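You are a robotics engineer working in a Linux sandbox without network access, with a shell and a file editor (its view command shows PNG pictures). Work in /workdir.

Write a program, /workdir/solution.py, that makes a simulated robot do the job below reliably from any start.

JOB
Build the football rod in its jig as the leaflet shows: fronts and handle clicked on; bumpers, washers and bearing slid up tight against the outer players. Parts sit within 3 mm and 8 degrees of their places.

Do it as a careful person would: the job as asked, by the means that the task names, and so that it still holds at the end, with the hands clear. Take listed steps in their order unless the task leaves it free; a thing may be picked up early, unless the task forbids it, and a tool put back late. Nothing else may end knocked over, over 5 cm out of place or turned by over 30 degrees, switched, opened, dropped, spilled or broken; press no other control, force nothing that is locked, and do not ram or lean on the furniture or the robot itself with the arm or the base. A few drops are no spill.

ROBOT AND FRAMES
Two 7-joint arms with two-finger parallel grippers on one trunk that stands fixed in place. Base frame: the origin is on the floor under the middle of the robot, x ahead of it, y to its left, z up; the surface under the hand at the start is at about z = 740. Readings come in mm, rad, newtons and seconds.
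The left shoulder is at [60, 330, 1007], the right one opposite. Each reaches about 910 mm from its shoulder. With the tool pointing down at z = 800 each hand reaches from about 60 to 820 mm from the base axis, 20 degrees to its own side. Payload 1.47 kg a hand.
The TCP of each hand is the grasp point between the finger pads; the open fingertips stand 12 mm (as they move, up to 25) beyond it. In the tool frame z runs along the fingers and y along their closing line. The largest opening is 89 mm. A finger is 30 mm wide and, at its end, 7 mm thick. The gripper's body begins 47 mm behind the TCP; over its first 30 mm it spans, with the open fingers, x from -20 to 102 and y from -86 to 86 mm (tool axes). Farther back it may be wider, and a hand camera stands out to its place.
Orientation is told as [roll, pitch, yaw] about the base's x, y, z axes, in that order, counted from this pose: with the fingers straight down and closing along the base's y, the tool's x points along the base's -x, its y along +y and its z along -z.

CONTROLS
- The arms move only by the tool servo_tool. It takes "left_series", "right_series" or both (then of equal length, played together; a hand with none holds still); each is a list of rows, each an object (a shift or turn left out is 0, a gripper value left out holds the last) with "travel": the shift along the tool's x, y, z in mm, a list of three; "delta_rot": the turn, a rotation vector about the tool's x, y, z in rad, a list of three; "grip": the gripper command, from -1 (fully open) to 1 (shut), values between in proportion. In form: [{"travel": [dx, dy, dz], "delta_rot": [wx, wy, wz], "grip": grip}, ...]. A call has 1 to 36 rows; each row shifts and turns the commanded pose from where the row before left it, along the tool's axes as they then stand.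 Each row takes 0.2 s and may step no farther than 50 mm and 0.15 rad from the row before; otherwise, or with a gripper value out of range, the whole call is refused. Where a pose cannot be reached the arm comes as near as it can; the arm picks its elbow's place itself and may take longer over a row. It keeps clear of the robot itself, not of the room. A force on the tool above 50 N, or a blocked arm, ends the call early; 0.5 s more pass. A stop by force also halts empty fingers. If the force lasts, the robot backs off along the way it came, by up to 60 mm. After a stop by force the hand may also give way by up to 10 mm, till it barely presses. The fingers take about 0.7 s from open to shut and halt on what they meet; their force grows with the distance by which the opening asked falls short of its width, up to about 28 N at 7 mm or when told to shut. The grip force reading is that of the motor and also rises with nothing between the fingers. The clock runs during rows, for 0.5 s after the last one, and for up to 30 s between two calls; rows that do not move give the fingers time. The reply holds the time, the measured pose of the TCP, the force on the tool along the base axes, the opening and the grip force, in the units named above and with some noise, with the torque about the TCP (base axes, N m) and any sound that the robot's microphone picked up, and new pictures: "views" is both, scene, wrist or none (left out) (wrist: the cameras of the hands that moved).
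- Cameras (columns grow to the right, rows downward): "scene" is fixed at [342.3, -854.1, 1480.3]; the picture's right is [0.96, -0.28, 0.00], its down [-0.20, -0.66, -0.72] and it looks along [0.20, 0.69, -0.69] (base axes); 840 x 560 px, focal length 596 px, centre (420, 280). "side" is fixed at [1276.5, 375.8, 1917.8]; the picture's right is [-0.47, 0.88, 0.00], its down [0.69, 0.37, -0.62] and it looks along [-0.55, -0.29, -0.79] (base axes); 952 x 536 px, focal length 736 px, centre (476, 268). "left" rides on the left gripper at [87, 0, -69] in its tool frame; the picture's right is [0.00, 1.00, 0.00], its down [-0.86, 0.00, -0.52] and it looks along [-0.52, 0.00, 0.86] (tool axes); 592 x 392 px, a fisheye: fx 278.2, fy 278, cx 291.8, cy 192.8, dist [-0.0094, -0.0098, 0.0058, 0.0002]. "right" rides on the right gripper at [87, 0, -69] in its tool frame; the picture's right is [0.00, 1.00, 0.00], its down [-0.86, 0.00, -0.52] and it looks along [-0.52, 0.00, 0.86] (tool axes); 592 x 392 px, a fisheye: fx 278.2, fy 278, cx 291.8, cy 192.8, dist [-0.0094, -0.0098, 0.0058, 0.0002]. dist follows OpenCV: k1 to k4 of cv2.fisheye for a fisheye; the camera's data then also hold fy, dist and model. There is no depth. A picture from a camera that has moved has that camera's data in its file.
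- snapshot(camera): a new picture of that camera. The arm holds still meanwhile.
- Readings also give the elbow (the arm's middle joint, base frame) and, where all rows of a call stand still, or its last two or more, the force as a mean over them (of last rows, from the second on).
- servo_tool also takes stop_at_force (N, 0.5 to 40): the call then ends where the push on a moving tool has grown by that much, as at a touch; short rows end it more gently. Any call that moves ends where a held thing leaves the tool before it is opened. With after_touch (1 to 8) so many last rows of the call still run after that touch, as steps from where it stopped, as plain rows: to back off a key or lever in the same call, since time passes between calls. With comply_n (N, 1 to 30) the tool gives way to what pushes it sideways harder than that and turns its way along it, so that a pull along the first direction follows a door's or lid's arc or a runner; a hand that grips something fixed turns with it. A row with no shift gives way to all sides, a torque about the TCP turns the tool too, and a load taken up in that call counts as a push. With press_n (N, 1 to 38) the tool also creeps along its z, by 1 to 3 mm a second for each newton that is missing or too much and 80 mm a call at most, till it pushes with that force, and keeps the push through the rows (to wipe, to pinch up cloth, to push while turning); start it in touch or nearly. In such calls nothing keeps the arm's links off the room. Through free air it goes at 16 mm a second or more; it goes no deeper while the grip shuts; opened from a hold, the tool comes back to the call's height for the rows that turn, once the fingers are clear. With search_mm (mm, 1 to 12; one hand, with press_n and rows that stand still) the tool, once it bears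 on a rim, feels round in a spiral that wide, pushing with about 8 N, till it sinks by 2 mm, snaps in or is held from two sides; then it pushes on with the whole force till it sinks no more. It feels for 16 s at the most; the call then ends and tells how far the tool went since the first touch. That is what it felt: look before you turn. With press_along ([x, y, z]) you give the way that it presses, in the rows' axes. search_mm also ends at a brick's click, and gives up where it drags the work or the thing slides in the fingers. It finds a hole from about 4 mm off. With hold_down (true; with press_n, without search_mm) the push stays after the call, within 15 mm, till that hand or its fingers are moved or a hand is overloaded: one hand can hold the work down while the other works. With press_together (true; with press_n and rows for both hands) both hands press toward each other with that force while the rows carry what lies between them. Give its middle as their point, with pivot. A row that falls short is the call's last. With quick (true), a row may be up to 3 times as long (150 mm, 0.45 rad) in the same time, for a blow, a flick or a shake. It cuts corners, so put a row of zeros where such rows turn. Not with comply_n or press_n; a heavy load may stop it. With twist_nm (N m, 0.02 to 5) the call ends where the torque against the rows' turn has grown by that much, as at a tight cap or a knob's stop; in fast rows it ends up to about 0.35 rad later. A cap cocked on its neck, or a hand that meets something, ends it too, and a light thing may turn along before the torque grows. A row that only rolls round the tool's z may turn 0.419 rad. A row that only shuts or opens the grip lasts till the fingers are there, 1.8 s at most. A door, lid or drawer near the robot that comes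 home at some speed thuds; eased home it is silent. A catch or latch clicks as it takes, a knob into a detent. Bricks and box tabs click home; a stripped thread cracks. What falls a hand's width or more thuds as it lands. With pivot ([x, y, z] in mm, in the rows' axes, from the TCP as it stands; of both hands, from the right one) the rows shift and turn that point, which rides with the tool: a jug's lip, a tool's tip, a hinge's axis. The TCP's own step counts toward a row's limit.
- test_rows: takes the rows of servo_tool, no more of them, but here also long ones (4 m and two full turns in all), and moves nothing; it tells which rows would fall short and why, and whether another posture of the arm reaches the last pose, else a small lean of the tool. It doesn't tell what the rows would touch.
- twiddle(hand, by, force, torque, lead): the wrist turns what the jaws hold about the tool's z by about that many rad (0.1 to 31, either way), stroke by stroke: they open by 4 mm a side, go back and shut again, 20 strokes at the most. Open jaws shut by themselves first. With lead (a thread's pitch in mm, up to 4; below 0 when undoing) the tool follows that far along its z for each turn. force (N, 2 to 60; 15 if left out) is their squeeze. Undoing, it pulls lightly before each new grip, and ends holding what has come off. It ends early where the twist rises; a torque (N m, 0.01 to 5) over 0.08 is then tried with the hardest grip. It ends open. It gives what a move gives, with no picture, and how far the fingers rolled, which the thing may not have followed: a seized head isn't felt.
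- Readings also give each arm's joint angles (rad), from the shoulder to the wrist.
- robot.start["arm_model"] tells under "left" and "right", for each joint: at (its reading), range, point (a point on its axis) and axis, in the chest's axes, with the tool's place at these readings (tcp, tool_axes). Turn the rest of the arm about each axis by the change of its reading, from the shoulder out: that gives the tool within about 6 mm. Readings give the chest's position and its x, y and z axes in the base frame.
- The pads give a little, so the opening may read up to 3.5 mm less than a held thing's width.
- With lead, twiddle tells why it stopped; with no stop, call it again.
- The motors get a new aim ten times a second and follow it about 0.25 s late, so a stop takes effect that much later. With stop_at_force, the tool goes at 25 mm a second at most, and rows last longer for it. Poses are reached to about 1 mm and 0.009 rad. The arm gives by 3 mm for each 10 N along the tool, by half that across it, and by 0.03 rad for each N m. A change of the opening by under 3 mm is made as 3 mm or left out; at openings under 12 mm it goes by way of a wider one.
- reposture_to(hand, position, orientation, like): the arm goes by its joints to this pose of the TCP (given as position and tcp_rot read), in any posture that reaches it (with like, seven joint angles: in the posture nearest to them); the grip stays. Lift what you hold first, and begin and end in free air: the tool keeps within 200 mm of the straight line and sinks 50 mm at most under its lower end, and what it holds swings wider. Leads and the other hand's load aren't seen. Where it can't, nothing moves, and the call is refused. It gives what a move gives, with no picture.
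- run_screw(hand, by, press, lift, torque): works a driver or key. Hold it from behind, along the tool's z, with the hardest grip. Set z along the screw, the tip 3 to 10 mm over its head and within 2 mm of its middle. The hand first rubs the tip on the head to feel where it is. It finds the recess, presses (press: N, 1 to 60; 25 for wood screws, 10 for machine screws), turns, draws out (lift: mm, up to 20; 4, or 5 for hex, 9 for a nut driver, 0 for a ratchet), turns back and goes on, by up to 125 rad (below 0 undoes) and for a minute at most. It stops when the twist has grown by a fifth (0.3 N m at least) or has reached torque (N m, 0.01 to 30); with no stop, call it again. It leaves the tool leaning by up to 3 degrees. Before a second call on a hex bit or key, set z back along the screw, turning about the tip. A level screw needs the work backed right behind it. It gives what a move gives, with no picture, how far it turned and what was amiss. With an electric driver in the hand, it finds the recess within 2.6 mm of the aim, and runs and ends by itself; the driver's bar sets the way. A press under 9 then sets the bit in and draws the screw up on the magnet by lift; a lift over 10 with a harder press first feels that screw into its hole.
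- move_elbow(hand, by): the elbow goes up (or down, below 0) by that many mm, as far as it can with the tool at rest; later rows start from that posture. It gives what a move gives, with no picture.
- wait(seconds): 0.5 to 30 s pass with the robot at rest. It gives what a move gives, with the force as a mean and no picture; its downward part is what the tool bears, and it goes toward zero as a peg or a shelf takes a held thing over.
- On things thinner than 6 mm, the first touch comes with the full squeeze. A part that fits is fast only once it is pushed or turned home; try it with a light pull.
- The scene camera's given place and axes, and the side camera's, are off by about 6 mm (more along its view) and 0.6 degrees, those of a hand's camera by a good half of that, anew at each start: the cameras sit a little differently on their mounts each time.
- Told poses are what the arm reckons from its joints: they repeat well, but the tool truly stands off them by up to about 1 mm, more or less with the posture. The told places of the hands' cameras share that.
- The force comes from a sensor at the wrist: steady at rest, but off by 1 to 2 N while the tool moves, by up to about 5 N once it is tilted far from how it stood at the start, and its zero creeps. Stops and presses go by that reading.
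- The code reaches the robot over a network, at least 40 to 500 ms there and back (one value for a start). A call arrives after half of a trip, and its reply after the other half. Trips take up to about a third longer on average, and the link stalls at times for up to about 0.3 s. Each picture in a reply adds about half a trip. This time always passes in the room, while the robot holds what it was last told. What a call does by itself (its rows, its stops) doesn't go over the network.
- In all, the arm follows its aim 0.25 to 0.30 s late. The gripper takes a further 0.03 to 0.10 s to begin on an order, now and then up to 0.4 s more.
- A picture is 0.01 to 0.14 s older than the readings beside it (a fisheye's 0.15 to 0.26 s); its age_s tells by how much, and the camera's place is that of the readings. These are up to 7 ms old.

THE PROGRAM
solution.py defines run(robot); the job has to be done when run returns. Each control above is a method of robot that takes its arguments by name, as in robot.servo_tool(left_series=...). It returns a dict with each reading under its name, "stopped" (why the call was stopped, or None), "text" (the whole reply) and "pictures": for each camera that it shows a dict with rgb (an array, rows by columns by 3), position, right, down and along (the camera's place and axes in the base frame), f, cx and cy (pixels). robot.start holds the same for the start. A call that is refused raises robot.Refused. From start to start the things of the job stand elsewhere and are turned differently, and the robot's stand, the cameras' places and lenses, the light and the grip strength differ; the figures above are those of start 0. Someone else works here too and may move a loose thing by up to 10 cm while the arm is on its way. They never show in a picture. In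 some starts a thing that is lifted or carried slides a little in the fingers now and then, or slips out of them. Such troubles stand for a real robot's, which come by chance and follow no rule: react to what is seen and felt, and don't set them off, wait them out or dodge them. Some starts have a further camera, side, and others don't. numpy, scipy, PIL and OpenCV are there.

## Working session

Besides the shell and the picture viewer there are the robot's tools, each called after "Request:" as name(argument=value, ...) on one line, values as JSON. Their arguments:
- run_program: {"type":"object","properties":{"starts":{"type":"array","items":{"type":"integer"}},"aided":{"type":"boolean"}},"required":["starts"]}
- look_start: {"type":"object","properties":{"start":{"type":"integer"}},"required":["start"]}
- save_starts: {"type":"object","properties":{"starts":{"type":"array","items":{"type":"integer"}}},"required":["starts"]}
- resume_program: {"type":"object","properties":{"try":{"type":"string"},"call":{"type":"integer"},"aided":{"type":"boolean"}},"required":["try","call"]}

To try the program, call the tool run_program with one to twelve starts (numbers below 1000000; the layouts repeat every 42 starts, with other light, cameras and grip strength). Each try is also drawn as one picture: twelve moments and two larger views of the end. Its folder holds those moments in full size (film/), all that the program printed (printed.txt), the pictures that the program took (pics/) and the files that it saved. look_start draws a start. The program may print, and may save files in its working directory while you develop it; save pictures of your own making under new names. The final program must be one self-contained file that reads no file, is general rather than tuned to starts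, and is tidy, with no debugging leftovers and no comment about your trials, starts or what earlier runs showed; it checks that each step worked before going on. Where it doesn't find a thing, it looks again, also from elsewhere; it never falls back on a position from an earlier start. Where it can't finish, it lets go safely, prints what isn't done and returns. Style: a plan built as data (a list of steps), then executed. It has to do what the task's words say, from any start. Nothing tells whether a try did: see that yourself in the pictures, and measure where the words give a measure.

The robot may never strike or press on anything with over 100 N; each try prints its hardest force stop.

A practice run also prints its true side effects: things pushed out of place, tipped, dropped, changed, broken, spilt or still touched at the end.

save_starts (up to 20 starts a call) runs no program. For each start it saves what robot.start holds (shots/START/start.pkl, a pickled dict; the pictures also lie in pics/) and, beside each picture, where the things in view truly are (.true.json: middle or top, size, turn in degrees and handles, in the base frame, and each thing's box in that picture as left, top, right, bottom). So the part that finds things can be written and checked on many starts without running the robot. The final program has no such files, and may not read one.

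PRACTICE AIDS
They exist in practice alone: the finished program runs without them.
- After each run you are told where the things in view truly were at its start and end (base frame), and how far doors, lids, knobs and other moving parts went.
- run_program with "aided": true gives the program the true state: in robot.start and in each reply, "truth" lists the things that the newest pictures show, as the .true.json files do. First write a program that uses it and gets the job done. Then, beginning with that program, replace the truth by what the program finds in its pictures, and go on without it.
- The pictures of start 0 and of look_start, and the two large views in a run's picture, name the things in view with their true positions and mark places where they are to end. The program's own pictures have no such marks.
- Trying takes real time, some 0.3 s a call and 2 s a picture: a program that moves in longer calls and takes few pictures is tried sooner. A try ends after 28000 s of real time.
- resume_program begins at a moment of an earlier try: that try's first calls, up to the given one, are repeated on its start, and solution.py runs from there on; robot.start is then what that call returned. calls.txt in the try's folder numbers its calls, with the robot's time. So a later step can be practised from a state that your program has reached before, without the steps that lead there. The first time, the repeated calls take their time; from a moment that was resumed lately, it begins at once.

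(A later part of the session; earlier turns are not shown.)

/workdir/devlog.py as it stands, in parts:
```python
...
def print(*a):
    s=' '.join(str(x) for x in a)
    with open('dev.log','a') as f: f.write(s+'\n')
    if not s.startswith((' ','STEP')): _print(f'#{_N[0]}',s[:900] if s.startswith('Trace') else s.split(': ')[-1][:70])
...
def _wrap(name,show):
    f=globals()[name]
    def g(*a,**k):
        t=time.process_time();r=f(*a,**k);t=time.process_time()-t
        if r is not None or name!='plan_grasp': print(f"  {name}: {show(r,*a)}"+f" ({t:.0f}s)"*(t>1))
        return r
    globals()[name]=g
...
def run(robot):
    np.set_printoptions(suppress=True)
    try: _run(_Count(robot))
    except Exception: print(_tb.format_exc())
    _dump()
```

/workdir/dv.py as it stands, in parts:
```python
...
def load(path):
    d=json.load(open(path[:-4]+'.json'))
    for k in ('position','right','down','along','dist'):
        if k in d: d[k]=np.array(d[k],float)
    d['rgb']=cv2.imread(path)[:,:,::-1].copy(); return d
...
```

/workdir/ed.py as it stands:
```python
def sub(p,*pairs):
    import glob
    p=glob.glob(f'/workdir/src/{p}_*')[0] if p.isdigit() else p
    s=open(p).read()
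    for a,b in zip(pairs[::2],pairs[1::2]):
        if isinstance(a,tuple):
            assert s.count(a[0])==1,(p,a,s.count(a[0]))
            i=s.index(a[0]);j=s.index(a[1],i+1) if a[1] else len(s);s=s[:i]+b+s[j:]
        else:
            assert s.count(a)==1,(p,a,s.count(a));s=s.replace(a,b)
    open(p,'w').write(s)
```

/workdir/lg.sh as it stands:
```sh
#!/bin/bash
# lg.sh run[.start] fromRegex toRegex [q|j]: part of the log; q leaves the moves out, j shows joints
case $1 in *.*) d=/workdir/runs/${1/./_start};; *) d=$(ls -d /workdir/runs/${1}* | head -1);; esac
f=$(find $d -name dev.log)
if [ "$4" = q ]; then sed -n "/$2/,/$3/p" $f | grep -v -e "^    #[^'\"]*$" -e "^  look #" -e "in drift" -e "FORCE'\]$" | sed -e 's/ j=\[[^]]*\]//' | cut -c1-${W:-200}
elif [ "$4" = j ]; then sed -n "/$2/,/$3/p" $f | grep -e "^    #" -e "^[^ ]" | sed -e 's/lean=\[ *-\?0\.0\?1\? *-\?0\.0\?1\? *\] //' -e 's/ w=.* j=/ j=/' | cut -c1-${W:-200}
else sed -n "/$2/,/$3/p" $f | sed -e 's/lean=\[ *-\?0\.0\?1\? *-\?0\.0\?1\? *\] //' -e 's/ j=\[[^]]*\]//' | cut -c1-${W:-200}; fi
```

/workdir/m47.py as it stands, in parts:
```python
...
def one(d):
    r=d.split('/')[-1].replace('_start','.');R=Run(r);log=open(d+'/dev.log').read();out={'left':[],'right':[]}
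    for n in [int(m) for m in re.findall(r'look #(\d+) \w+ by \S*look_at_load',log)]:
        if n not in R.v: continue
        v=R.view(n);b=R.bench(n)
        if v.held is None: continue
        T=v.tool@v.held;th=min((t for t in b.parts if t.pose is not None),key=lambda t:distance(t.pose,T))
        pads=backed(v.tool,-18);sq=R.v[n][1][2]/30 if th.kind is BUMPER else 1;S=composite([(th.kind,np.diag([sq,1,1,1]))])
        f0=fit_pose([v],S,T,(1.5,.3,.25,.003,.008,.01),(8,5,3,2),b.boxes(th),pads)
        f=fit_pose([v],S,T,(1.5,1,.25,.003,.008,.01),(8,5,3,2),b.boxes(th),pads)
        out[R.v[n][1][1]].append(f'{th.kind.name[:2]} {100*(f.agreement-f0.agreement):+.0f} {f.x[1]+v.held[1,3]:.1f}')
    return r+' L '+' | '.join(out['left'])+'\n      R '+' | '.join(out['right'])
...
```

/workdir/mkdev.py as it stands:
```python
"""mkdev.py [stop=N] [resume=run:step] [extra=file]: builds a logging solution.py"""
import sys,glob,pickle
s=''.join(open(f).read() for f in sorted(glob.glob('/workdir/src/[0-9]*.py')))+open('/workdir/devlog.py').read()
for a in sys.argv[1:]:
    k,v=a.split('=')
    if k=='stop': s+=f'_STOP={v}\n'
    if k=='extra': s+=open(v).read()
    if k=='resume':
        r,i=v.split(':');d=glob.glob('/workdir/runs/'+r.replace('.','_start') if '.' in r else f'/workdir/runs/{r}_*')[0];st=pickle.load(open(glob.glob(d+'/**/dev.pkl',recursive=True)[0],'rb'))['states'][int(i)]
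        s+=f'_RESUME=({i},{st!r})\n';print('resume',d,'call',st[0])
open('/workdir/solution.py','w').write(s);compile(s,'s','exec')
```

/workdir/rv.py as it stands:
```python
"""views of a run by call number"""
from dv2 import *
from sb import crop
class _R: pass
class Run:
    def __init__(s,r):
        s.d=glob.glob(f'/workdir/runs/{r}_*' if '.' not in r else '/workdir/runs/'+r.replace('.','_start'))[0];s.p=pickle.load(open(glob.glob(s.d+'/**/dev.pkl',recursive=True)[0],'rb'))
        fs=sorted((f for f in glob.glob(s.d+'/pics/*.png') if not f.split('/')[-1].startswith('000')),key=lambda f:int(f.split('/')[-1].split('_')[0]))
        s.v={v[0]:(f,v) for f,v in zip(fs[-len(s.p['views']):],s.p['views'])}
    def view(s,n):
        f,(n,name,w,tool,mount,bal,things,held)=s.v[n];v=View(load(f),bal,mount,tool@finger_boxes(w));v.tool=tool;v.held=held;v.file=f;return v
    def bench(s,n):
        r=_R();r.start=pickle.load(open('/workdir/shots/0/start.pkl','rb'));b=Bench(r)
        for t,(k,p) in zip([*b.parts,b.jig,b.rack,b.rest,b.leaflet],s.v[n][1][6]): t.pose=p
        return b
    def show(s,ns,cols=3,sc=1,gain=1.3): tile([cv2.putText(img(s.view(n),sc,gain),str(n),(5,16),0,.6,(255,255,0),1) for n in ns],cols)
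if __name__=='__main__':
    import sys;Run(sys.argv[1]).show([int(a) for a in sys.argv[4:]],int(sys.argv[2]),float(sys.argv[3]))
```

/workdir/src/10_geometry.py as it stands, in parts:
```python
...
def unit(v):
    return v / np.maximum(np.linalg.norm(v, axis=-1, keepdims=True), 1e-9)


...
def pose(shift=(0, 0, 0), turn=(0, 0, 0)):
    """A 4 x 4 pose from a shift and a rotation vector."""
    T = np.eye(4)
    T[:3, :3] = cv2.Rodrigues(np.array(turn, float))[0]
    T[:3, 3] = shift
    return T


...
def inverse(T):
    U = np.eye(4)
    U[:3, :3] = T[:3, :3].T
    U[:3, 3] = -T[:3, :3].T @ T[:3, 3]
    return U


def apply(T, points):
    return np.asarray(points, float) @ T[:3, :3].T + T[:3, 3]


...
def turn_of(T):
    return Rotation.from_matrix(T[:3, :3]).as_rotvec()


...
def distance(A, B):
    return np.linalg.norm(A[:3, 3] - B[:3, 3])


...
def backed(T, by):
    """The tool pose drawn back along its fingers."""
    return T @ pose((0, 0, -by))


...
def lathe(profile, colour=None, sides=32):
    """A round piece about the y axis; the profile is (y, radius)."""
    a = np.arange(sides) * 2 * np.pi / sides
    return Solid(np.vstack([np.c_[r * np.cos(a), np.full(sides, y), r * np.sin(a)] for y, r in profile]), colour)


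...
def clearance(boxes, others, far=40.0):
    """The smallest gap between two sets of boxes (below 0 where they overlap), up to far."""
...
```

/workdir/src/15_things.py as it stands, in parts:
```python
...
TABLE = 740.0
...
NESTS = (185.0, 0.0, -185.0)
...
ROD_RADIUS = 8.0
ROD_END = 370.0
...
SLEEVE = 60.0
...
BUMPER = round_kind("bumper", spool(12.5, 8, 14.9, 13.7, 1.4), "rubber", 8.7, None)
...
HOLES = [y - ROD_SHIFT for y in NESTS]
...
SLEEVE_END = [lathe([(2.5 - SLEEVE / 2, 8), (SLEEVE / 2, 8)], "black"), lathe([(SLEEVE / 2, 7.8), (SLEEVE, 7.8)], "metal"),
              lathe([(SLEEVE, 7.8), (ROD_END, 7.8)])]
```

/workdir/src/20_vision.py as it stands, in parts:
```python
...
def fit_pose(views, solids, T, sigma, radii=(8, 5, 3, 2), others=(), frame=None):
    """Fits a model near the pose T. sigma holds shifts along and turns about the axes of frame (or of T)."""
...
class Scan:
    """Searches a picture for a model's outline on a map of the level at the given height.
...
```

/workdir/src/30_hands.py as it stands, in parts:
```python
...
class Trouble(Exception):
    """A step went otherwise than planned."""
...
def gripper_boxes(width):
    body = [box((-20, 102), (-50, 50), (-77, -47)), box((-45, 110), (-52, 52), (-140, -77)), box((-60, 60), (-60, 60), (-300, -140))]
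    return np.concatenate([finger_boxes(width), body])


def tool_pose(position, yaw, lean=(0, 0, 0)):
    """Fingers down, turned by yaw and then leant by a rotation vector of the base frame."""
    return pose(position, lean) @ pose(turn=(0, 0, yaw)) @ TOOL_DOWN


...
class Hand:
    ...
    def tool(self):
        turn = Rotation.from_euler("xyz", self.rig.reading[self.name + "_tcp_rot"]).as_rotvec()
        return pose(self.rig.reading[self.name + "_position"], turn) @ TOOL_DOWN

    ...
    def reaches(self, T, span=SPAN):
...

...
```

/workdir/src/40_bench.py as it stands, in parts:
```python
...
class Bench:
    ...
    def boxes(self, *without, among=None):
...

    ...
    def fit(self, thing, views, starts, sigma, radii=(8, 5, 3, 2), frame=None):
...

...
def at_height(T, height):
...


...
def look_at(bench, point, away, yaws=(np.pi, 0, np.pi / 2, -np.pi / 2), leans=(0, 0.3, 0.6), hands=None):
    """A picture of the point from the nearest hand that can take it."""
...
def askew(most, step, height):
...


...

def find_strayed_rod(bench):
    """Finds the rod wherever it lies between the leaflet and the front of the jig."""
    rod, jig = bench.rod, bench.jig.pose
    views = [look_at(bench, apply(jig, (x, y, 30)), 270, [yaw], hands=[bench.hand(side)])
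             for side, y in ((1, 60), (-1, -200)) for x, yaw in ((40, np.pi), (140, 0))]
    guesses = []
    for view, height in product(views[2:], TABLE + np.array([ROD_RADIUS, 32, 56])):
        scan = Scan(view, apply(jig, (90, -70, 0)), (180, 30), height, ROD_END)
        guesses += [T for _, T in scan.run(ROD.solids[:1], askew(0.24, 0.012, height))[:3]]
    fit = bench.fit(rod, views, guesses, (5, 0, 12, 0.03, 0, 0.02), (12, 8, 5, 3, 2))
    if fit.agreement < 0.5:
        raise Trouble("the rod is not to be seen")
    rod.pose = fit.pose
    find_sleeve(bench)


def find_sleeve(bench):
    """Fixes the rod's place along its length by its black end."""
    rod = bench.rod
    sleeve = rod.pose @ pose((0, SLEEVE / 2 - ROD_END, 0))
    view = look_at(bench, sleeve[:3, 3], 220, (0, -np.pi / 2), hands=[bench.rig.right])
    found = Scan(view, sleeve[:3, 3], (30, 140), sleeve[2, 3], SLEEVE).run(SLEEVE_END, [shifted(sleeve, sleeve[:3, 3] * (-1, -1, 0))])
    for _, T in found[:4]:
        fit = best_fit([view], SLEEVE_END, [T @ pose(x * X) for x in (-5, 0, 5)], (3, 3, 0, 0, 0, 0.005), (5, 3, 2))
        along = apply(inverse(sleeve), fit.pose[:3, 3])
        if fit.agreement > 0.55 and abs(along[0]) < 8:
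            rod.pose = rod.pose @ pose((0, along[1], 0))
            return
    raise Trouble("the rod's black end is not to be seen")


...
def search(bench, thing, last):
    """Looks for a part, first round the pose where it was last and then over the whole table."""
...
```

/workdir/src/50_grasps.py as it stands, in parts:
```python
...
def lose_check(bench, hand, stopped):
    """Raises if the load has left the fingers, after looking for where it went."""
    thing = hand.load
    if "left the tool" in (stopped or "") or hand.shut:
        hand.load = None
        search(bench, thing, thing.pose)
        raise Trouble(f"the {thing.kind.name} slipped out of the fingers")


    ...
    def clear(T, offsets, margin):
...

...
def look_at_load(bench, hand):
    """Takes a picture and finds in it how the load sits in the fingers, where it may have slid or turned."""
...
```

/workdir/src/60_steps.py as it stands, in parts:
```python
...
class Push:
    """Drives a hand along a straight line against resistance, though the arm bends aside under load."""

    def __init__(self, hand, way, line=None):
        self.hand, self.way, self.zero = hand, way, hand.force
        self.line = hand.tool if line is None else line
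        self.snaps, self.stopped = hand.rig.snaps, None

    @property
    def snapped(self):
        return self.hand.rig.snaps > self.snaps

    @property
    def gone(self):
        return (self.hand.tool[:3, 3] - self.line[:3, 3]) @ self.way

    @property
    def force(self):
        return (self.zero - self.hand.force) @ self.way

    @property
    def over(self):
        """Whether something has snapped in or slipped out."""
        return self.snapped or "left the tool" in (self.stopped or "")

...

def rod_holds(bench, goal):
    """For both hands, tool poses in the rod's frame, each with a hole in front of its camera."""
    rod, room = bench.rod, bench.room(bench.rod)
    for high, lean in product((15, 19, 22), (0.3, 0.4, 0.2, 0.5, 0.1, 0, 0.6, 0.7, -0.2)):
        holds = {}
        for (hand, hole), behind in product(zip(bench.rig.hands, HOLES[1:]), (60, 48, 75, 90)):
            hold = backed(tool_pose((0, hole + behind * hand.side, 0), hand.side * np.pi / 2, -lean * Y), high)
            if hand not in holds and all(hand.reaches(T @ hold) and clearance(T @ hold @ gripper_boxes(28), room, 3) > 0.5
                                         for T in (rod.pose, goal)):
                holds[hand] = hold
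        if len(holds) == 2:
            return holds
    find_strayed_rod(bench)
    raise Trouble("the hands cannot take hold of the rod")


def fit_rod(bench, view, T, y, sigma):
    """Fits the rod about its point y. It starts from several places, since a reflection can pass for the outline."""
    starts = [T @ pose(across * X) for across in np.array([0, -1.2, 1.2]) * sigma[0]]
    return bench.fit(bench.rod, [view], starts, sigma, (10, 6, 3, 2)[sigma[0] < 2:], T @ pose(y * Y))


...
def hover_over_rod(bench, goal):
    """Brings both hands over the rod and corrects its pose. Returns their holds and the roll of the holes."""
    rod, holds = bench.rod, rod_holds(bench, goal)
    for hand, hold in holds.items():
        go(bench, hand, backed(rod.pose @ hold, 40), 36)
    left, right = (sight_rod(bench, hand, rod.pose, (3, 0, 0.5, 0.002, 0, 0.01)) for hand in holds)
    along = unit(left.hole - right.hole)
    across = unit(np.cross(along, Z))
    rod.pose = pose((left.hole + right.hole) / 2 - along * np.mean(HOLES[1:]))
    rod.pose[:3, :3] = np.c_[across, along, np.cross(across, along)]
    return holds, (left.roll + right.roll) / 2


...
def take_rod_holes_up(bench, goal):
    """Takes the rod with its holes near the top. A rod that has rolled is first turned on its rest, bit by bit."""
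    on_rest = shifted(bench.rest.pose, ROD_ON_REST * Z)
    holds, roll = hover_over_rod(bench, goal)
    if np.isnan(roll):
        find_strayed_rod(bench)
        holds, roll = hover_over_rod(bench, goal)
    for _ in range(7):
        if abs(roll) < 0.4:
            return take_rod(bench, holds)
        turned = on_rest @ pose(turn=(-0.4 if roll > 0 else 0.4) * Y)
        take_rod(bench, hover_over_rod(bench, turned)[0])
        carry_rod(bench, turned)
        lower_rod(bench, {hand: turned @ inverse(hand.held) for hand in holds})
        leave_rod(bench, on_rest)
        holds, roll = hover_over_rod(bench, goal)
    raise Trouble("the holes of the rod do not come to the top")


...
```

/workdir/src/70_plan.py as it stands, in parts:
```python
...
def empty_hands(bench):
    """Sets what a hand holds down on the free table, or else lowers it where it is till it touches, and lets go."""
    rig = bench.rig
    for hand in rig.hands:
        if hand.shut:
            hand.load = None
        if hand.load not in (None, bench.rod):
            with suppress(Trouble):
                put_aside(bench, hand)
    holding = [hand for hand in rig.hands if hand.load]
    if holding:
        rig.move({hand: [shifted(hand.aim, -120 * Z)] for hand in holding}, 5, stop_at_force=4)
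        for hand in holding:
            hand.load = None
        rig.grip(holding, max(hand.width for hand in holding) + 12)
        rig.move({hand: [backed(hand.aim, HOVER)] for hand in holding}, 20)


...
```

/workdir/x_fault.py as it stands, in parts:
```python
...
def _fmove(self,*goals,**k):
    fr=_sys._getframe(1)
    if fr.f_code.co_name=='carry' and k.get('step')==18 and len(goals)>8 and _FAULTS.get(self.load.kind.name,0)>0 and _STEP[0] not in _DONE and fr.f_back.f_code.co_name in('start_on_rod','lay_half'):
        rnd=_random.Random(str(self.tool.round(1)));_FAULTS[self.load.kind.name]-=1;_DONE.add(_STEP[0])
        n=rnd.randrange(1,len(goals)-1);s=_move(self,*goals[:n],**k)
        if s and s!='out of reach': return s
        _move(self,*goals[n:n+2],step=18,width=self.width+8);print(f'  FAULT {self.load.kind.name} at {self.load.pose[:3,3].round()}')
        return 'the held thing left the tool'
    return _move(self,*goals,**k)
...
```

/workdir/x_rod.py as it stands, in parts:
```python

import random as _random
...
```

```bash
cd /workdir && python - <<'E'
from ed import sub
sub('50',"(1.5, 0.3, 0.25, 0.003, 0.008, 0.01)","(1.5, 1, 0.25, 0.003, 0.008, 0.01)","(2.5, 0.3, 2.5, 0.003, 0.008, 0.01)","(2.5, 1, 2.5, 0.003, 0.008, 0.01)",
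"(4, 0.3, 4, 0.01, 0.12, 0.02)","(4, 1, 4, 0.01, 0.12, 0.02)","(4, 0.3, 4, 0.01, 0.2, 0.02)","(4, 1, 4, 0.01, 0.2, 0.02)","step=18)\n        lose_check","step=16)\n        lose_check")
sub('40',"TABLE + 10, np.float32","TABLE + 4, np.float32","max(points[:, 2].max(), TABLE + 10)","max(points[:, 2].max(), TABLE + 4)","[2] + 9)","[2] + 15)")
E
cat > m48.py <<'E'
from rv import *
import re,sys
from multiprocessing import Pool
_bf=best_fit;A=[]
def best_fit(*a):
    f=_bf(*a);A.append(round(f.agreement,2));return f
import dv2;dv2.best_fit=best_fit
class H: pass
def one(d):
    r=d.split('/')[-1].replace('_start','.');R=Run(r);log=open(d+'/dev.log').read();out=[]
    for m in re.finditer(r'look #(\d+) \w+ by \S*look_at_load.*\n  look_at_load: (\[.*?\]) in tool (\[.*?\]) (\w+).*?(err .*?\]|$)',log,re.M):
        n=int(m[1])
        if n not in R.v: continue
        old=[float(a) for a in m[2][1:-1].split()]
        if old[0]>=max(old)-.08: continue
        v=R.view(n);b=R.bench(n);h=H();h.look=lambda:v;h.tool=v.tool;h.held=v.held;h.width=R.v[n][1][2];h.grip_force=28;h.shut=False
        T=v.tool@v.held;h.load=min((t for t in b.parts if t.pose is not None),key=lambda t:distance(t.pose,T));A.clear()
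        try: look_at_load(b,h);D=inverse(v.held)@h.held;res=f'{(h.held-v.held)[:3,3].round(1)} {np.degrees(turn_of(D)).round()}'
        except Exception as e: res=str(e)
        tr=[t for t in R.p['truth'][n] or [] if t['name'].endswith(m[4])];c=apply(h.load.pose,(0,0,7*(m[4] in('back','front'))))
        err=min((c-t['centre'] for t in tr),key=np.linalg.norm).round(1) if tr else None
        out.append(f'{r} #{n} {m[4]} old {old} {m[5]} new {[float(a) for a in A]} {res} err {err}')
    return '\n'.join(out)
ds=sorted(glob.glob('runs/02[14]_start*'))+['runs/022_start15']
with Pool(2) as p:
    for s in p.imap(one,ds):
        if s: print(s)
E
time python m48.py
```

```text
021.0 #62 back old [0.71, 0.77, 0.81] err [ 0.4  0.6 -0.5] new [0.71, 0.78, 0.82] [ 0.5 -0.3 -0. ] [-0.  0.  0.] err [ 0.4  0.7 -0.5]
021.0 #98 back old [0.68, 0.71, 0.78] err [ 0.9 -0.   1.8] new [0.67, 0.72, 0.79] [ 1.7 -0.3  0.1] [ 0. -0.  0.] err [0.9 0.  1.7]
021.0 #407 washer old [0.77, 0.89, 0.88] err [-0.1  1.5  0.1] new [0.85, 0.92, 0.91] [ 1.  -0.4  0.1] [-0.  0. -0.] err [-0.2  1.8  0.6]
021.0 #439 bearing old [0.75, 0.73, 0.9] err [-0.5  0.6 -0.6] new [0.79, 0.79, 0.91] [ 0.7 -0.3  0.1] [ 0. -0. -0.] err [-0.6  0.6 -0.6]
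021.1 #127 back old [0.63, 0.73, 0.71] err [0.6 1.3 1. ] new [0.63, 0.74, 0.7] [ 0.2 -0.4 -1.7] [ 0. -0. -0.] err [0.6 1.4 1. ]
021.1 #165 back old [0.55, 0.8, 0.77] err [ 1.9 -0.   0.2] new [0.53, 0.79, 0.8] [0.9 0.2 2.1] [ 0. -0.  0.] err [ 1.9 -0.   0.2]
021.1 #411 washer old [0.43, 0.54, 0.59, 0.57] err [0.8 0.6 2.6] new [0.73, 0.8, 0.82] [-0.4 -1.2  0. ] [-0.  0.  0.] err [-0.3  0.7  0.2]
021.1 #448 bearing old [0.62, 0.69, 0.86] err [0.4 0.7 0.3] new [0.75, 0.74, 0.92] [ 0.4 -1.2  0.1] [ 0. -0. -0.] err [-0.2  0.9  0.2]
021.1 #455 bearing old [0.78, 0.82, 0.9] err [-0.5  0.3 -0.3] new [0.74, 0.81, 0.91] [-0.  -0.6  0. ] [ 0. -0. -0.] err [-0.7  0.3 -0.3]
021.1 #514 handle old [0.7, 0.75, 0.78] err [-0.3 -0.8  0.2] new [0.84, 0.87, 0.89] [-0.  -1.1  0.2] [-0. -0.  0.] err [-0.5 -1.2  0.1]
021.12 #72 back old [0.64, 0.75, 0.75] err [1.6 1.3 0.4] new [0.68, 0.77, 0.72] [ 0.6 -0.7 -1.2] [ 0. -0. -0.] err [1.4 1.4 0.3]
021.12 #89 back old [0.34, 0.57, 0.75] err [ 0.8 -0.1 -0.9] new [0.33, 0.57, 0.76] [0.2 0.1 2.7] [-0. -0. -0.] err [ 0.9 -0.1 -1. ]
021.12 #573 handle old [0.63, 0.76, 0.76] err [-0.2  0.7  0.5] new [0.71, 0.76, 0.78] [0.8 0.  0.1] [-0. -0. -0.] err [-0.2 -0.5  0.3]
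021.6 #341 washer old [0.67, 0.78, 0.77] err [-0.   2.4 -1.4] new [0.64, 0.73, 0.75] [-1.5  0.6  2. ] [ 0. -0. -0.] err [-0.5  2.2 -1.2]
021.6 #375 washer old [0.61, 0.66, 0.73] err [ 0.   0.7 -0.2] new [0.7, 0.84, 0.84] [-0.9 -1.1  1.3] [-0. -0.  0.] err [-0.9 -0.3 -1.5]
021.6 #411 bearing old [0.73, 0.74, 0.86] err [-0.9  0.4  0.1] new [0.76, 0.74, 0.85] [ 2.1 -0.5  0.1] [ 0. -0. -0.] err [-1.1  0.4  0.1]
021.6 #448 handle old [0.68, 0.73, 0.77] err [-1.   1.1  0.8] new [0.63, 0.84, 0.88] [-0.4 -0.5  0.9] [-0.  0. -0.] err [-1.1 -0.8 -0.1]
021.8 #68 back old [0.58, 0.62, 0.66, 0.63] err [ 1.5 -0.4 -0.9] new [0.76, 0.72, 0.71] [ 2.   1.5 -0. ] [0. 0. 1.] err [ 1.6 -0.9 -0.9]
021.8 #86 back old [0.65, 0.73, 0.74] err [ 2.5 -0.4 -0. ] new [0.71, 0.76, 0.77] [ 0.3  1.3 -0. ] [ 0. -0.  0.] err [ 1.9 -0.7 -0.6]
021.8 #249 bumper old [0.4, 0.47, 0.77] err [ 0.3 -0.  -1.6] new [0.74, 0.99, 0.99] [-0.9  1.5  1.7] [-0.  0. -0.] err [ 0.7  0.4 -1.2]
021.8 #358 washer old [0.64, 0.89, 0.88] err [ 0.8 -0.7 -2.8] new [0.65, 0.89, 0.88] [-1.9  0.6  2.4] [-0. -0.  0.] err [ 1.1 -0.3 -2.5]
021.8 #403 bearing old [0.62, 0.71, 0.78] err [ 1.   0.2 -1. ] new [0.73, 0.88, 0.89] [-0.5  1.3  1.2] [ 0.  0. -0.] err [ 1.5  0.2 -1.1]
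021.8 #1636 handle old [0.46, 0.78, 0.9] err [ 0.9  0.  -0.1] new [0.45, 0.83, 0.97] [-3.   0.9  5.2] [-0. -0.  0.] err [ 1.1 -2.2 -1.6]
021.9 #69 back old [0.63, 0.73, 0.74] err [3.6 0.4 0.7] new [0.63, 0.72, 0.72] [ 1.7 -0.3 -1.2] [-0.  0.  0.] err [3.3 0.5 0.4]
021.9 #87 back old [0.62, 0.73, 0.72] err [ 3.5 -0.2  1.3] new [0.63, 0.72, 0.72] [ 1.9 -0.5 -1.6] [-0. -0.  0.] err [ 3.4 -0.1  1.2]
021.9 #383 bearing old [0.68, 0.68, 0.87] err [0.7 0.2 0.5] new [0.77, 0.75, 0.9] [0.7 0.8 0.1] [ 0.  0. -0.] err [1.  0.2 0.4]
024.3 #73 back old [0.66, 0.75, 0.73] err [ 1.1 -0.5 -0.1] new [0.69, 0.76, 0.76] [-0.2  0.8 -0. ] [-0.  0.  1.] err [ 0.8 -0.7 -0.6]
024.3 #90 back old [0.75, 0.87, 0.88] err [ 0.9 -0.  -0. ] new [0.77, 0.86, 0.87] [ 0.8  0.9 -0.4] [-0. -0.  0.] err [ 0.6 -0.2 -0.3]
024.4 #53 back old [0.63, 0.78, 0.77] err [ 2.8 -0.1  0.7] new [0.63, 0.78, 0.74] [ 2.6  0.  -1.8] [-0. -0.  0.] err [ 2.9 -0.1  0.8]
024.4 #70 back old [0.71, 0.84, 0.87] err [ 2.5 -0.7  0.5] new [0.71, 0.84, 0.85] [ 0.5 -0.4 -1.5] [ 0. -0.  0.] err [ 2.4 -0.6  0.4]
024.4 #88 back old [0.64, 0.77, 0.77] err [1.6 0.  0.7] new [0.65, 0.78, 0.77] [ 2.6 -0.3 -1.2] [-0.  0.  0.] err [1.6 0.1 0.7]
024.5 #50 back old [0.09, 0.2, 0.38, 0.72] err [1.5 2.  0.3] new [0.09, 0.18, 0.37, 0.72] [ 7.  -0.1 21.5] [ 0.  0. -0.] err [1.5 2.  0.3]
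024.5 #70 back old [0.33, 0.54, 0.54, 0.65] err [ 8.8  0.2 28.5] new [0.54, 0.72, 0.72, 0.66] [ 0.8 -1.5 -1.3] [-0. -0.  0.] err [2.5 1.5 1.1]
024.5 #80 back old [0.36, 0.64, 0.73] err [1.  0.4 2.9] new [0.34, 0.61, 0.74] [ 4.4 -0.   3.7] [ 0. -0. -0.] err [1.  0.4 2.9]
024.7 #138 back old [0.63, 0.72, 0.71] err [ 1.5 -1.1  1.4] new [0.63, 0.73, 0.73] [ 1.3  0.1 -1.6] [ 0. -0. -0.] err [ 1.5 -1.1  1.4]
024.9 #102 back old [0.66, 0.75, 0.74] err [ 3.8 -0.4  1. ] new [0.63, 0.75, 0.74] [ 1.7 -0.1 -1.2] [-0. -0. -0.] err [ 3.6 -0.4  0.8]
022.15 #125 back old [0.42, 0.63, 0.83] err [-1.8  1.1 -2.1] new [0.4, 0.61, 0.84] [ 0.7 -0.3  3.4] [-0. -6.  0.] err [-1.9  1.  -2. ]
022.15 #166 front old [0.48, 0.82, 0.83] err [ 0.5 -0.1  0.7] new [0.49, 0.82, 0.83] [0.6 0.1 3.4] [-0.  0. -0.] err [ 0.3 -0.1  0.6]
022.15 #543 bearing old [0.37, 0.59, 0.62, 0.67] err [-0.3  0.3 -0.4] new [0.49, 0.66, 0.74] [ 0.6 -1.2 -2.8] [-0.  0. -0.] err [-1.3  0.7 -1. ]
022.15 #671 handle old [0.65, 0.87, 0.85] err [-1.1 -0.6 -1.6] new [0.69, 0.87, 0.87] [-1.2 -0.8  2.3] [-1. -0.  0.] err [-1.2 -0.6 -1.6]
real	2m41.861s
user	5m1.209s
sys	0m13.111s
```

```bash
cd /workdir && cat > m49.py <<'E'
import re,glob,collections,numpy as np
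D=collections.defaultdict(list)
for f in sorted(glob.glob('runs/02[124]_start*/dev.log')):
    L=open(f).read().split('\n')
    for i,l in enumerate(L):
        m=re.match(r'  look_at_load: (\[.*?\]) in tool \[.*?\] (\w+)',l)
        if m:
            p=next(x for x in L[i::-1] if ' g=' in x);D[m[2]].append((float(re.search(r' g=(\S+)',p)[1]),float(re.search(r' w=(\S+)',p)[1]),f.split('/')[1][1:],p.split()[0]))
for k,v in D.items(): print(k,len(v),sorted(v)[:6])
E
python m49.py
```

```text
back 62 [(0.1, 33.9, '24_start5', '#49'), (26.8, 34.0, '21_start1', '#164'), (27.1, 33.9, '24_start5', '#115'), (27.1, 34.9, '21_start12', '#51'), (27.2, 34.0, '21_start0', '#97'), (27.2, 34.0, '24_start3', '#50')]
front 43 [(27.1, 34.0, '22_start14', '#236'), (27.3, 33.9, '21_start8', '#192'), (27.3, 34.0, '22_start14', '#205'), (27.4, 34.0, '21_start1', '#206'), (27.4, 34.0, '21_start6', '#173'), (27.4, 34.0, '22_start11', '#168')]
bumper 35 [(2.4, 28.4, '21_start12', '#323'), (2.7, 28.4, '21_start12', '#264'), (3.1, 28.3, '22_start13', '#505'), (3.3, 29.2, '22_start16', '#268'), (3.5, 28.4, '21_start9', '#277'), (3.7, 28.3, '22_start13', '#366')]
washer 26 [(27.2, 31.7, '22_start13', '#555'), (27.3, 31.7, '21_start12', '#441'), (27.4, 31.7, '21_start12', '#381'), (27.5, 31.6, '21_start1', '#410'), (27.5, 31.6, '22_start18', '#751'), (27.6, 31.9, '21_start9', '#313')]
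bearing 18 [(26.9, 37.6, '21_start0', '#438'), (27.1, 37.4, '21_start12', '#497'), (27.2, 37.4, '21_start12', '#505'), (27.4, 37.8, '22_start15', '#542'), (27.5, 38.0, '21_start6', '#410'), (27.5, 38.2, '21_start12', '#484')]
handle 15 [(27.3, 30.8, '22_start14', '#774'), (27.3, 31.6, '22_start15', '#670'), (27.5, 31.7, '21_start12', '#572'), (27.6, 31.2, '22_start17', '#811'), (27.6, 31.2, '22_start17', '#817'), (27.7, 31.7, '22_start13', '#959')]
```

```bash
cd /workdir && for s in 3 6 7; do echo == $s; W=170 ./lg.sh 024.$s "FAULT" "STEP 10" q | grep -v "fit rod in <\|find_hole\|scan in find_str" | head -16; done
```

```text
== 3
FAULT rod ['left'] at [654.  14. 826.]
lay the rod over the pins: the rod is not in both hands
  fit rod in fit_rod a=0.42/358 d=[-2.1  0.  -0. ] [-0.   0.  -0.4] at [647.8  14.2 802.8] truth [657.0, 14.0, 790.0] yaw -92.0 tilt 83 err [-9.2  0.2 12.8]
  fit rod in fit_rod a=0.56/332 d=[ 1.2 -0.  -0.1] [ 0.  -0.  -0.8] at [652.6  14.2 804.2] truth [657.0, 14.0, 790.0] yaw -92.0 tilt 83 err [-4.4  0.2 14.2]
  hover_over_rod: roll 0.38 rod at [650.3  12.4 803.6] x[ 1.    0.02 -0.  ] y[-0.02  1.   -0.01] truth [657.0, 14.0, 790.0] yaw -92.0 tilt 83 err [-6.7 -1.6 13.6]
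  fit rod in find_strayed_rod a=0.57/1333 d=[ 2.3 -0.  -2.4] [-2.7 -0.  -0. ] at [655.6 -19.4 769.6] truth [656.0, 14.0, 790.0] yaw -72.0 tilt 83 err [ -0.4 -33.4 -20.4]
  scan in find_sleeve [(0.78, 645.0, -329.0), (0.65, 645.0, -360.0), (0.5, 648.0, -287.0), (0.03, 642.0, -432.0)] 0.0s
lay the rod over the pins: the rod's black end is not to be seen
  fit rod in find_strayed_rod a=0.54/1294 d=[ 2.6 -0.  19.4] [-2.9 -0.   0.1] at [655.9 -11.9 767.4] truth [656.0, 14.0, 790.0] yaw -72.0 tilt 83 err [ -0.1 -25.9 -22.6]
  scan in find_sleeve [(0.8, 646.0, -330.0), (0.75, 646.0, -353.0), (0.4, 649.0, -279.0), (0.09, 643.0, -425.0)] 0.0s
lay the rod over the pins: the rod's black end is not to be seen
  fit rod in find_strayed_rod a=0.50/1297 d=[ 0.5  0.  16.1] [-2.9 -0.   0.1] at [658.4  49.7 764.1] truth [656.0, 14.0, 790.0] yaw -72.0 tilt 83 err [  2.4  35.7 -25.9]
lay the rod over the pins: the rod is not to be seen
  fit rod in find_strayed_rod a=0.58/1308 d=[ 0.8 -0.  -7.4] [-2.9 -0.  -0. ] at [658.7  49.7 764.6] truth [656.0, 14.0, 790.0] yaw -72.0 tilt 83 err [  2.7  35.7 -25.4]
  scan in find_sleeve [(0.82, 646.0, -363.0), (0.82, 646.0, -347.0), (0.5, 640.0, -290.0), (0.43, 652.0, -179.0)] 0.0s
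lay the rod over the pins: the rod's black end is not to be seen
== 6
FAULT rod ['left', 'right'] at [697. -16. 826.]
lay the rod over the pins: the rod is not in both hands
  fit rod in fit_rod a=0.30/390 d=[ 1.4  0.  -0. ] [-0.  -0.   1.1] at [700.9 -16.8 827.6] truth [760.0, -17.0, 748.0] yaw 0.0 tilt 90 err [-59.1   0.2  79.6]
  fit rod in fit_rod a=0.18/364 d=[-2.3 -0.   0. ] [0.  0.  1.2] at [690.6 -16.7 824.5] truth [760.0, -17.0, 748.0] yaw 0.0 tilt 90 err [-69.4   0.3  76.5]
  hover_over_rod: roll nan rod at [694.8 -16.7 825.7] x[ 1.   -0.06  0.  ] y[0.06 1.   0.02] truth [760.0, -17.0, 748.0] yaw 0.0 tilt 90 err [-65.2   0.3  77.7]
  fit rod in find_strayed_rod a=0.62/1237 d=[ 4.9  0.  -0.2] [-0.5  0.   0.1] at [763.5 -35.1 747.8] truth [760.0, -17.0, 748.0] yaw 0.0 tilt 90 err [  3.5 -18.1  -0.2]
  scan in find_sleeve [(0.71, 761.0, -354.0), (0.54, 761.0, -377.0), (0.41, 779.0, -266.0), (0.05, 750.0, -476.0)] 0.0s
  find_strayed_rod: rod at [763.2 -13.6 747.6] x[ 1.    0.01 -0.  ] y[-0.01  1.   -0.01] truth [760.0, -17.0, 748.0] yaw 0.0 tilt 90 err [ 3.2  3.4 -0.4] (12s)
  fit rod in find_strayed_rod a=0.64/1269 d=[  6.2   0.  -19.7] [0.2 0.  0.2] at [763.3 -53.1 752.3] truth [760.0, -17.0, 748.0] yaw 0.0 tilt 90 err [  3.3 -36.1   4.3]
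  scan in find_sleeve [(0.77, 761.0, -354.0), (0.45, 759.0, -321.0), (0.43, 761.0, -395.0), (0.05, 752.0, -536.0)] 0.0s
  find_strayed_rod: rod at [762.7 -13.9 752.5] x[1.   0.01 0.  ] y[-0.01  1.    0.  ] truth [760.0, -17.0, 748.0] yaw 0.0 tilt 90 err [2.7 3.1 4.5] (11s)
lay the rod over the pins: the hands cannot take hold of the rod
  fit rod in fit_rod a=0.87/390 d=[-2.3  0.  -0.2] [-0.  -0.  -0.4] at [759.8 -13.9 751.7] truth [760.0, -17.0, 748.0] yaw 0.0 tilt 90 err [-0.2  3.1  3.7]
  fit rod in fit_rod a=0.55/323 d=[-0.8 -0.  -0. ] [ 0.  -0.   0.9] at [757.3 -14.  751.3] truth [760.0, -17.0, 748.0] yaw 0.0 tilt 90 err [-2.7  3.   3.3]
  hover_over_rod: roll -0.61 rod at [759.3 -17.2 751.7] x[ 1.  0. -0.] y[-0.  1.  0.] truth [760.0, -17.0, 748.0] yaw 0.0 tilt 90 err [-0.7 -0.2  3.7]
  fit rod in find_strayed_rod a=0.64/1281 d=[  5.9   0.  -19.4] [0.2 0.  0.2] at [763.  -51.6 752.6] truth [760.0, -17.0, 748.0] yaw 0.0 tilt 90 err [  3.  -34.6   4.6]
== 7
FAULT rod ['left', 'right'] at [688. -87. 826.]
lay the rod over the pins: the rod is not in both hands
  fit rod in fit_rod a=0.33/372 d=[-1.2 -0.  -0. ] [-0.   0.   0.5] at [683.7 -86.5 825.2] truth [689.0, -83.0, 748.0] yaw -180.0 tilt 90 err [-5.3 -3.5 77.2]
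  fit rod in fit_rod a=0.46/378 d=[ 0.6  0.  -0. ] [ 0. -0.  1.] at [686.7 -86.5 826. ] truth [689.0, -83.0, 748.0] yaw -180.0 tilt 90 err [-2.3 -3.5 78. ]
  hover_over_rod: roll nan rod at [686.  -80.6 825.8] x[ 1.    0.01 -0.  ] y[-0.01  1.    0.  ] truth [689.0, -83.0, 748.0] yaw -180.0 tilt 90 err [-3.   2.4 77.8]
  fit rod in find_strayed_rod a=0.55/1054 d=[-6.2 -0.   6.2] [-1.2 -0.  -0.7] at [ 701.5 -115.3  754.2] truth [689.0, -83.0, 748.0] yaw -180.0 tilt 90 err [ 12.5 -32.3   
  scan in find_sleeve [(0.8, 691.0, -421.0), (0.46, 695.0, -383.0), (0.45, 691.0, -457.0), (0.07, 736.0, -599.0)] 0.0s
lay the rod over the pins: the rod's black end is not to be seen
  fit rod in find_strayed_rod a=0.53/993 d=[-6.2 -0.   3.7] [-1.3 -0.  -0.1] at [ 701.4 -116.7  751.7] truth [689.0, -83.0, 748.0] yaw -180.0 tilt 90 err [ 12.4 -33.7   3
  scan in find_sleeve [(0.79, 692.0, -422.0), (0.47, 695.0, -385.0), (0.44, 692.0, -458.0), (0.04, 735.0, -601.0)] 0.0s
lay the rod over the pins: the rod's black end is not to be seen
  fit rod in find_strayed_rod a=0.53/1001 d=[ 1.4  0.  -3.7] [ 0.6  0.  -0.4] at [689.6 -95.7 744.3] truth [689.0, -83.0, 748.0] yaw -180.0 tilt 90 err [  0.6 -12.7  -3.7
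  scan in find_sleeve [(0.75, 690.0, -427.0), (0.61, 690.0, -437.0), (0.48, 696.0, -331.0), (0.06, 691.0, -509.0)] 0.0s
  find_strayed_rod: rod at [689.5 -85.7 744.4] x[ 1.    0.01 -0.  ] y[-0.01  1.    0.01] truth [689.0, -83.0, 748.0] yaw -180.0 tilt 90 err [ 0.5 -2.7 -3.6] (11s)
lay the rod over the pins: the hands cannot take hold of the rod
  fit rod in find_strayed_rod a=0.58/1022 d=[-6.  -0.   4.9] [-1.4 -0.  -0.1] at [ 701.6 -110.7  752.9] truth [689.0, -83.0, 748.0] yaw -180.0 tilt 90 err [ 12.6 -27.7   
```

```bash
cd /workdir && python - <<'E'
from ed import sub
sub('30','''    @property
    def grip_force(self):
        return self.rig.reading[self.name + "_grip_force"]
''','''    @property
    def grip_force(self):
        return self.rig.reading[self.name + "_grip_force"]

    @property
    def lost_load(self):
        """Whether the fingers have nothing to press on. Rubber is held too softly to tell by the force."""
        return self.shut or (self.grip_force < 3 and self.load.kind is not BUMPER)
''')
sub('50','or hand.shut:\n        hand.load = None\n        search','or hand.lost_load:\n        hand.load = None\n        search')
sub('70','''        if hand.shut:
            hand.load = None''','''        if hand.load and hand.lost_load:
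            hand.load = None''')
sub('15','''              lathe([(SLEEVE, 7.8), (ROD_END, 7.8)])]''','''              lathe([(SLEEVE, 7.8), (ROD_END, 7.8)])]
BARE_END = [lathe([(-SLEEVE, 7.8), (SLEEVE / 2 - 2.5, 7.8), (SLEEVE / 2, 6.2)], "metal"), lathe([(-ROD_END, 7.8), (-SLEEVE, 7.8)])]''')
sub('40',('def find_strayed_rod','def find_sleeve'),'''def rod_through(left, right, y):
    """The pose of a rod through two points, the right one being at y on it."""
    along = unit(left - right)
    across = unit(np.cross(along, Z))
    T = pose(right - y * along)
    T[:3, :3] = np.c_[across, along, np.cross(across, along)]
    return T


def find_rod_end(bench, side, point, reach):
    """Where an end of the rod is, within reach of the point, by pictures from both its sides."""
    hand, solids = bench.hand(side), BARE_END if side > 0 else SLEEVE_END
    views = [look_at(bench, point, 230, (yaw, yaw + side * (0.6 if yaw == 0 else -0.6)), hands=[hand]) for yaw in (0, np.pi)]
    starts = [T for view, height in product(views, TABLE + np.arange(ROD_RADIUS, 70, 16))
              for _, T in Scan(view, point, reach, height, SLEEVE).run(solids, askew(0.2, 0.05, height))[:2]]
    fits = [fit_pose(views, solids, T, (5, 4, 10, 0.04, 0, 0.04), (14, 8, 5, 3, 2), bench.boxes(bench.rod)) for T in starts]
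    fits = [fit for fit in fits if fit.count > 50 and fit.pose[2, 3] > TABLE + 4 and fit.agreement > 0.5]
    if not fits:
        raise Trouble("an end of the rod is not to be seen")
    T = max(fits, key=lambda fit: fit.agreement + fit.all_round).pose
    return at_height(T, TABLE + ROD_RADIUS)


def find_strayed_rod(bench):
    """Finds the rod wherever it lies between the leaflet and the front of the jig: first its black end, then the other."""
    length = 2 * ROD_END - SLEEVE
    sleeve = find_rod_end(bench, -1, np.array([bench.jig.pose[0, 3] + 110, bench.rod.pose[1, 3] - length / 2, TABLE + 30]), (190, 105))
    tip = find_rod_end(bench, 1, np.array([*apply(sleeve, length * Y)[:2], TABLE + 30]), (70, 35))
    bench.rod.pose = rod_through(tip[:3, 3], sleeve[:3, 3], -length / 2)


''')
sub('60',('def rod_holds','def fit_rod'),'''def rod_holds(bench, goal):
    """For both hands, tool poses in the rod's frame: each with a hole in front of its camera, or else farther out."""
    rod, room = bench.rod, bench.room(bench.rod)
    for places, high, lean in product(((60, 48, 75, 90), range(60, 280, 20)), (15, 19, 22), (0.3, 0.4, 0.2, 0.5, 0.1, 0, 0.6, 0.7, -0.2)):
        holds = {}
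        for (hand, hole), behind in product(zip(bench.rig.hands, HOLES[1:]), places):
            y = np.clip(hole + behind * hand.side, 15 - ROD_END, ROD_END - 15)
            hold = backed(tool_pose((0, y, 0), hand.side * np.pi / 2, -lean * Y), high)
            if hand not in holds and all(hand.reaches(T @ hold) and clearance(T @ hold @ gripper_boxes(28), room, 3) > 0.5
                                         for T in (rod.pose, goal)):
                holds[hand] = hold
        if len(holds) == 2:
            return holds
    find_strayed_rod(bench)
    raise Trouble("the hands cannot take hold of the rod")


''',('    along = unit(left.hole - right.hole)','    return holds, (left.roll'),'''    rod.pose = rod_through(left.hole, right.hole, HOLES[2] + (np.linalg.norm(left.hole - right.hole) - NESTS[0]) / -2)
''','''    holds, roll = hover_over_rod(bench, goal)
    if np.isnan(roll):
        find_strayed_rod(bench)
        holds, roll = hover_over_rod(bench, goal)
''','''    strayed = distance(bench.rod.pose, on_rest) > 6
    if strayed:
        find_strayed_rod(bench)
    holds, roll = hover_over_rod(bench, goal)
    if np.isnan(roll) and not strayed:
        find_strayed_rod(bench)
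        holds, roll = hover_over_rod(bench, goal)
''')
sub('60','HOLES[2] + (np.linalg.norm(left.hole - right.hole) - NESTS[0]) / -2)','np.mean(HOLES[1:]))')
sub('40','''"""The pose of a rod through two points, the right one being at y on it."""''','''"""The pose of a rod through two points that have its point y midway between them."""''','pose(right - y * along)','pose((left + right) / 2 - y * along)',
'rod_through(tip[:3, 3], sleeve[:3, 3], -length / 2)','rod_through(tip[:3, 3], sleeve[:3, 3], 0)')
E
grep -n "def hover_over_rod" -A 10 src/60_steps.py; grep -n "def take_rod_holes_up" -A 24 src/60_steps.py; sed -i 's/k.get(.step.)==18/k.get("step")==16/; s/step=18,width/step=16,width/' x_fault.py
```

```text
171:def hover_over_rod(bench, goal):
172-    """Brings both hands over the rod and corrects its pose. Returns their holds and the roll of the holes."""
173-    rod, holds = bench.rod, rod_holds(bench, goal)
174-    for hand, hold in holds.items():
175-        go(bench, hand, backed(rod.pose @ hold, 40), 36)
176-    left, right = (sight_rod(bench, hand, rod.pose, (3, 0, 0.5, 0.002, 0, 0.01)) for hand in holds)
177-    rod.pose = rod_through(left.hole, right.hole, np.mean(HOLES[1:]))
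178-    return holds, (left.roll + right.roll) / 2
179-
180-
181-def take_rod(bench, holds):
230:def take_rod_holes_up(bench, goal):
231-    """Takes the rod with its holes near the top. A rod that has rolled is first turned on its rest, bit by bit."""
232-    on_rest = shifted(bench.rest.pose, ROD_ON_REST * Z)
233-    strayed = distance(bench.rod.pose, on_rest) > 6
234-    if strayed:
235-        find_strayed_rod(bench)
236-    holds, roll = hover_over_rod(bench, goal)
237-    if np.isnan(roll) and not strayed:
238-        find_strayed_rod(bench)
239-        holds, roll = hover_over_rod(bench, goal)
240-    for _ in range(7):
241-        if abs(roll) < 0.4:
242-            return take_rod(bench, holds)
243-        turned = on_rest @ pose(turn=(-0.4 if roll > 0 else 0.4) * Y)
244-        take_rod(bench, hover_over_rod(bench, turned)[0])
245-        carry_rod(bench, turned)
246-        lower_rod(bench, {hand: turned @ inverse(hand.held) for hand in holds})
247-        leave_rod(bench, on_rest)
248-        holds, roll = hover_over_rod(bench, goal)
249-    raise Trouble("the holes of the rod do not come to the top")
250-
251-
252-def hole_misses(bench, goal, sights):
253-    """How far each hole that was seen is from its place on the rod at the goal."""
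254-    if any(np.isnan(sight.roll) for sight in sights):
```

```bash
cd /workdir && cat >> x_rod.py <<'E'
_wrap('find_rod_end',lambda r,*a:f'{r[:3,3].round(1)} y{r[:3,1].round(3)}')
E
python mkdev.py stop=10 extra=x_rod.py && python -c "import solution"
```

```text
(no output)
```

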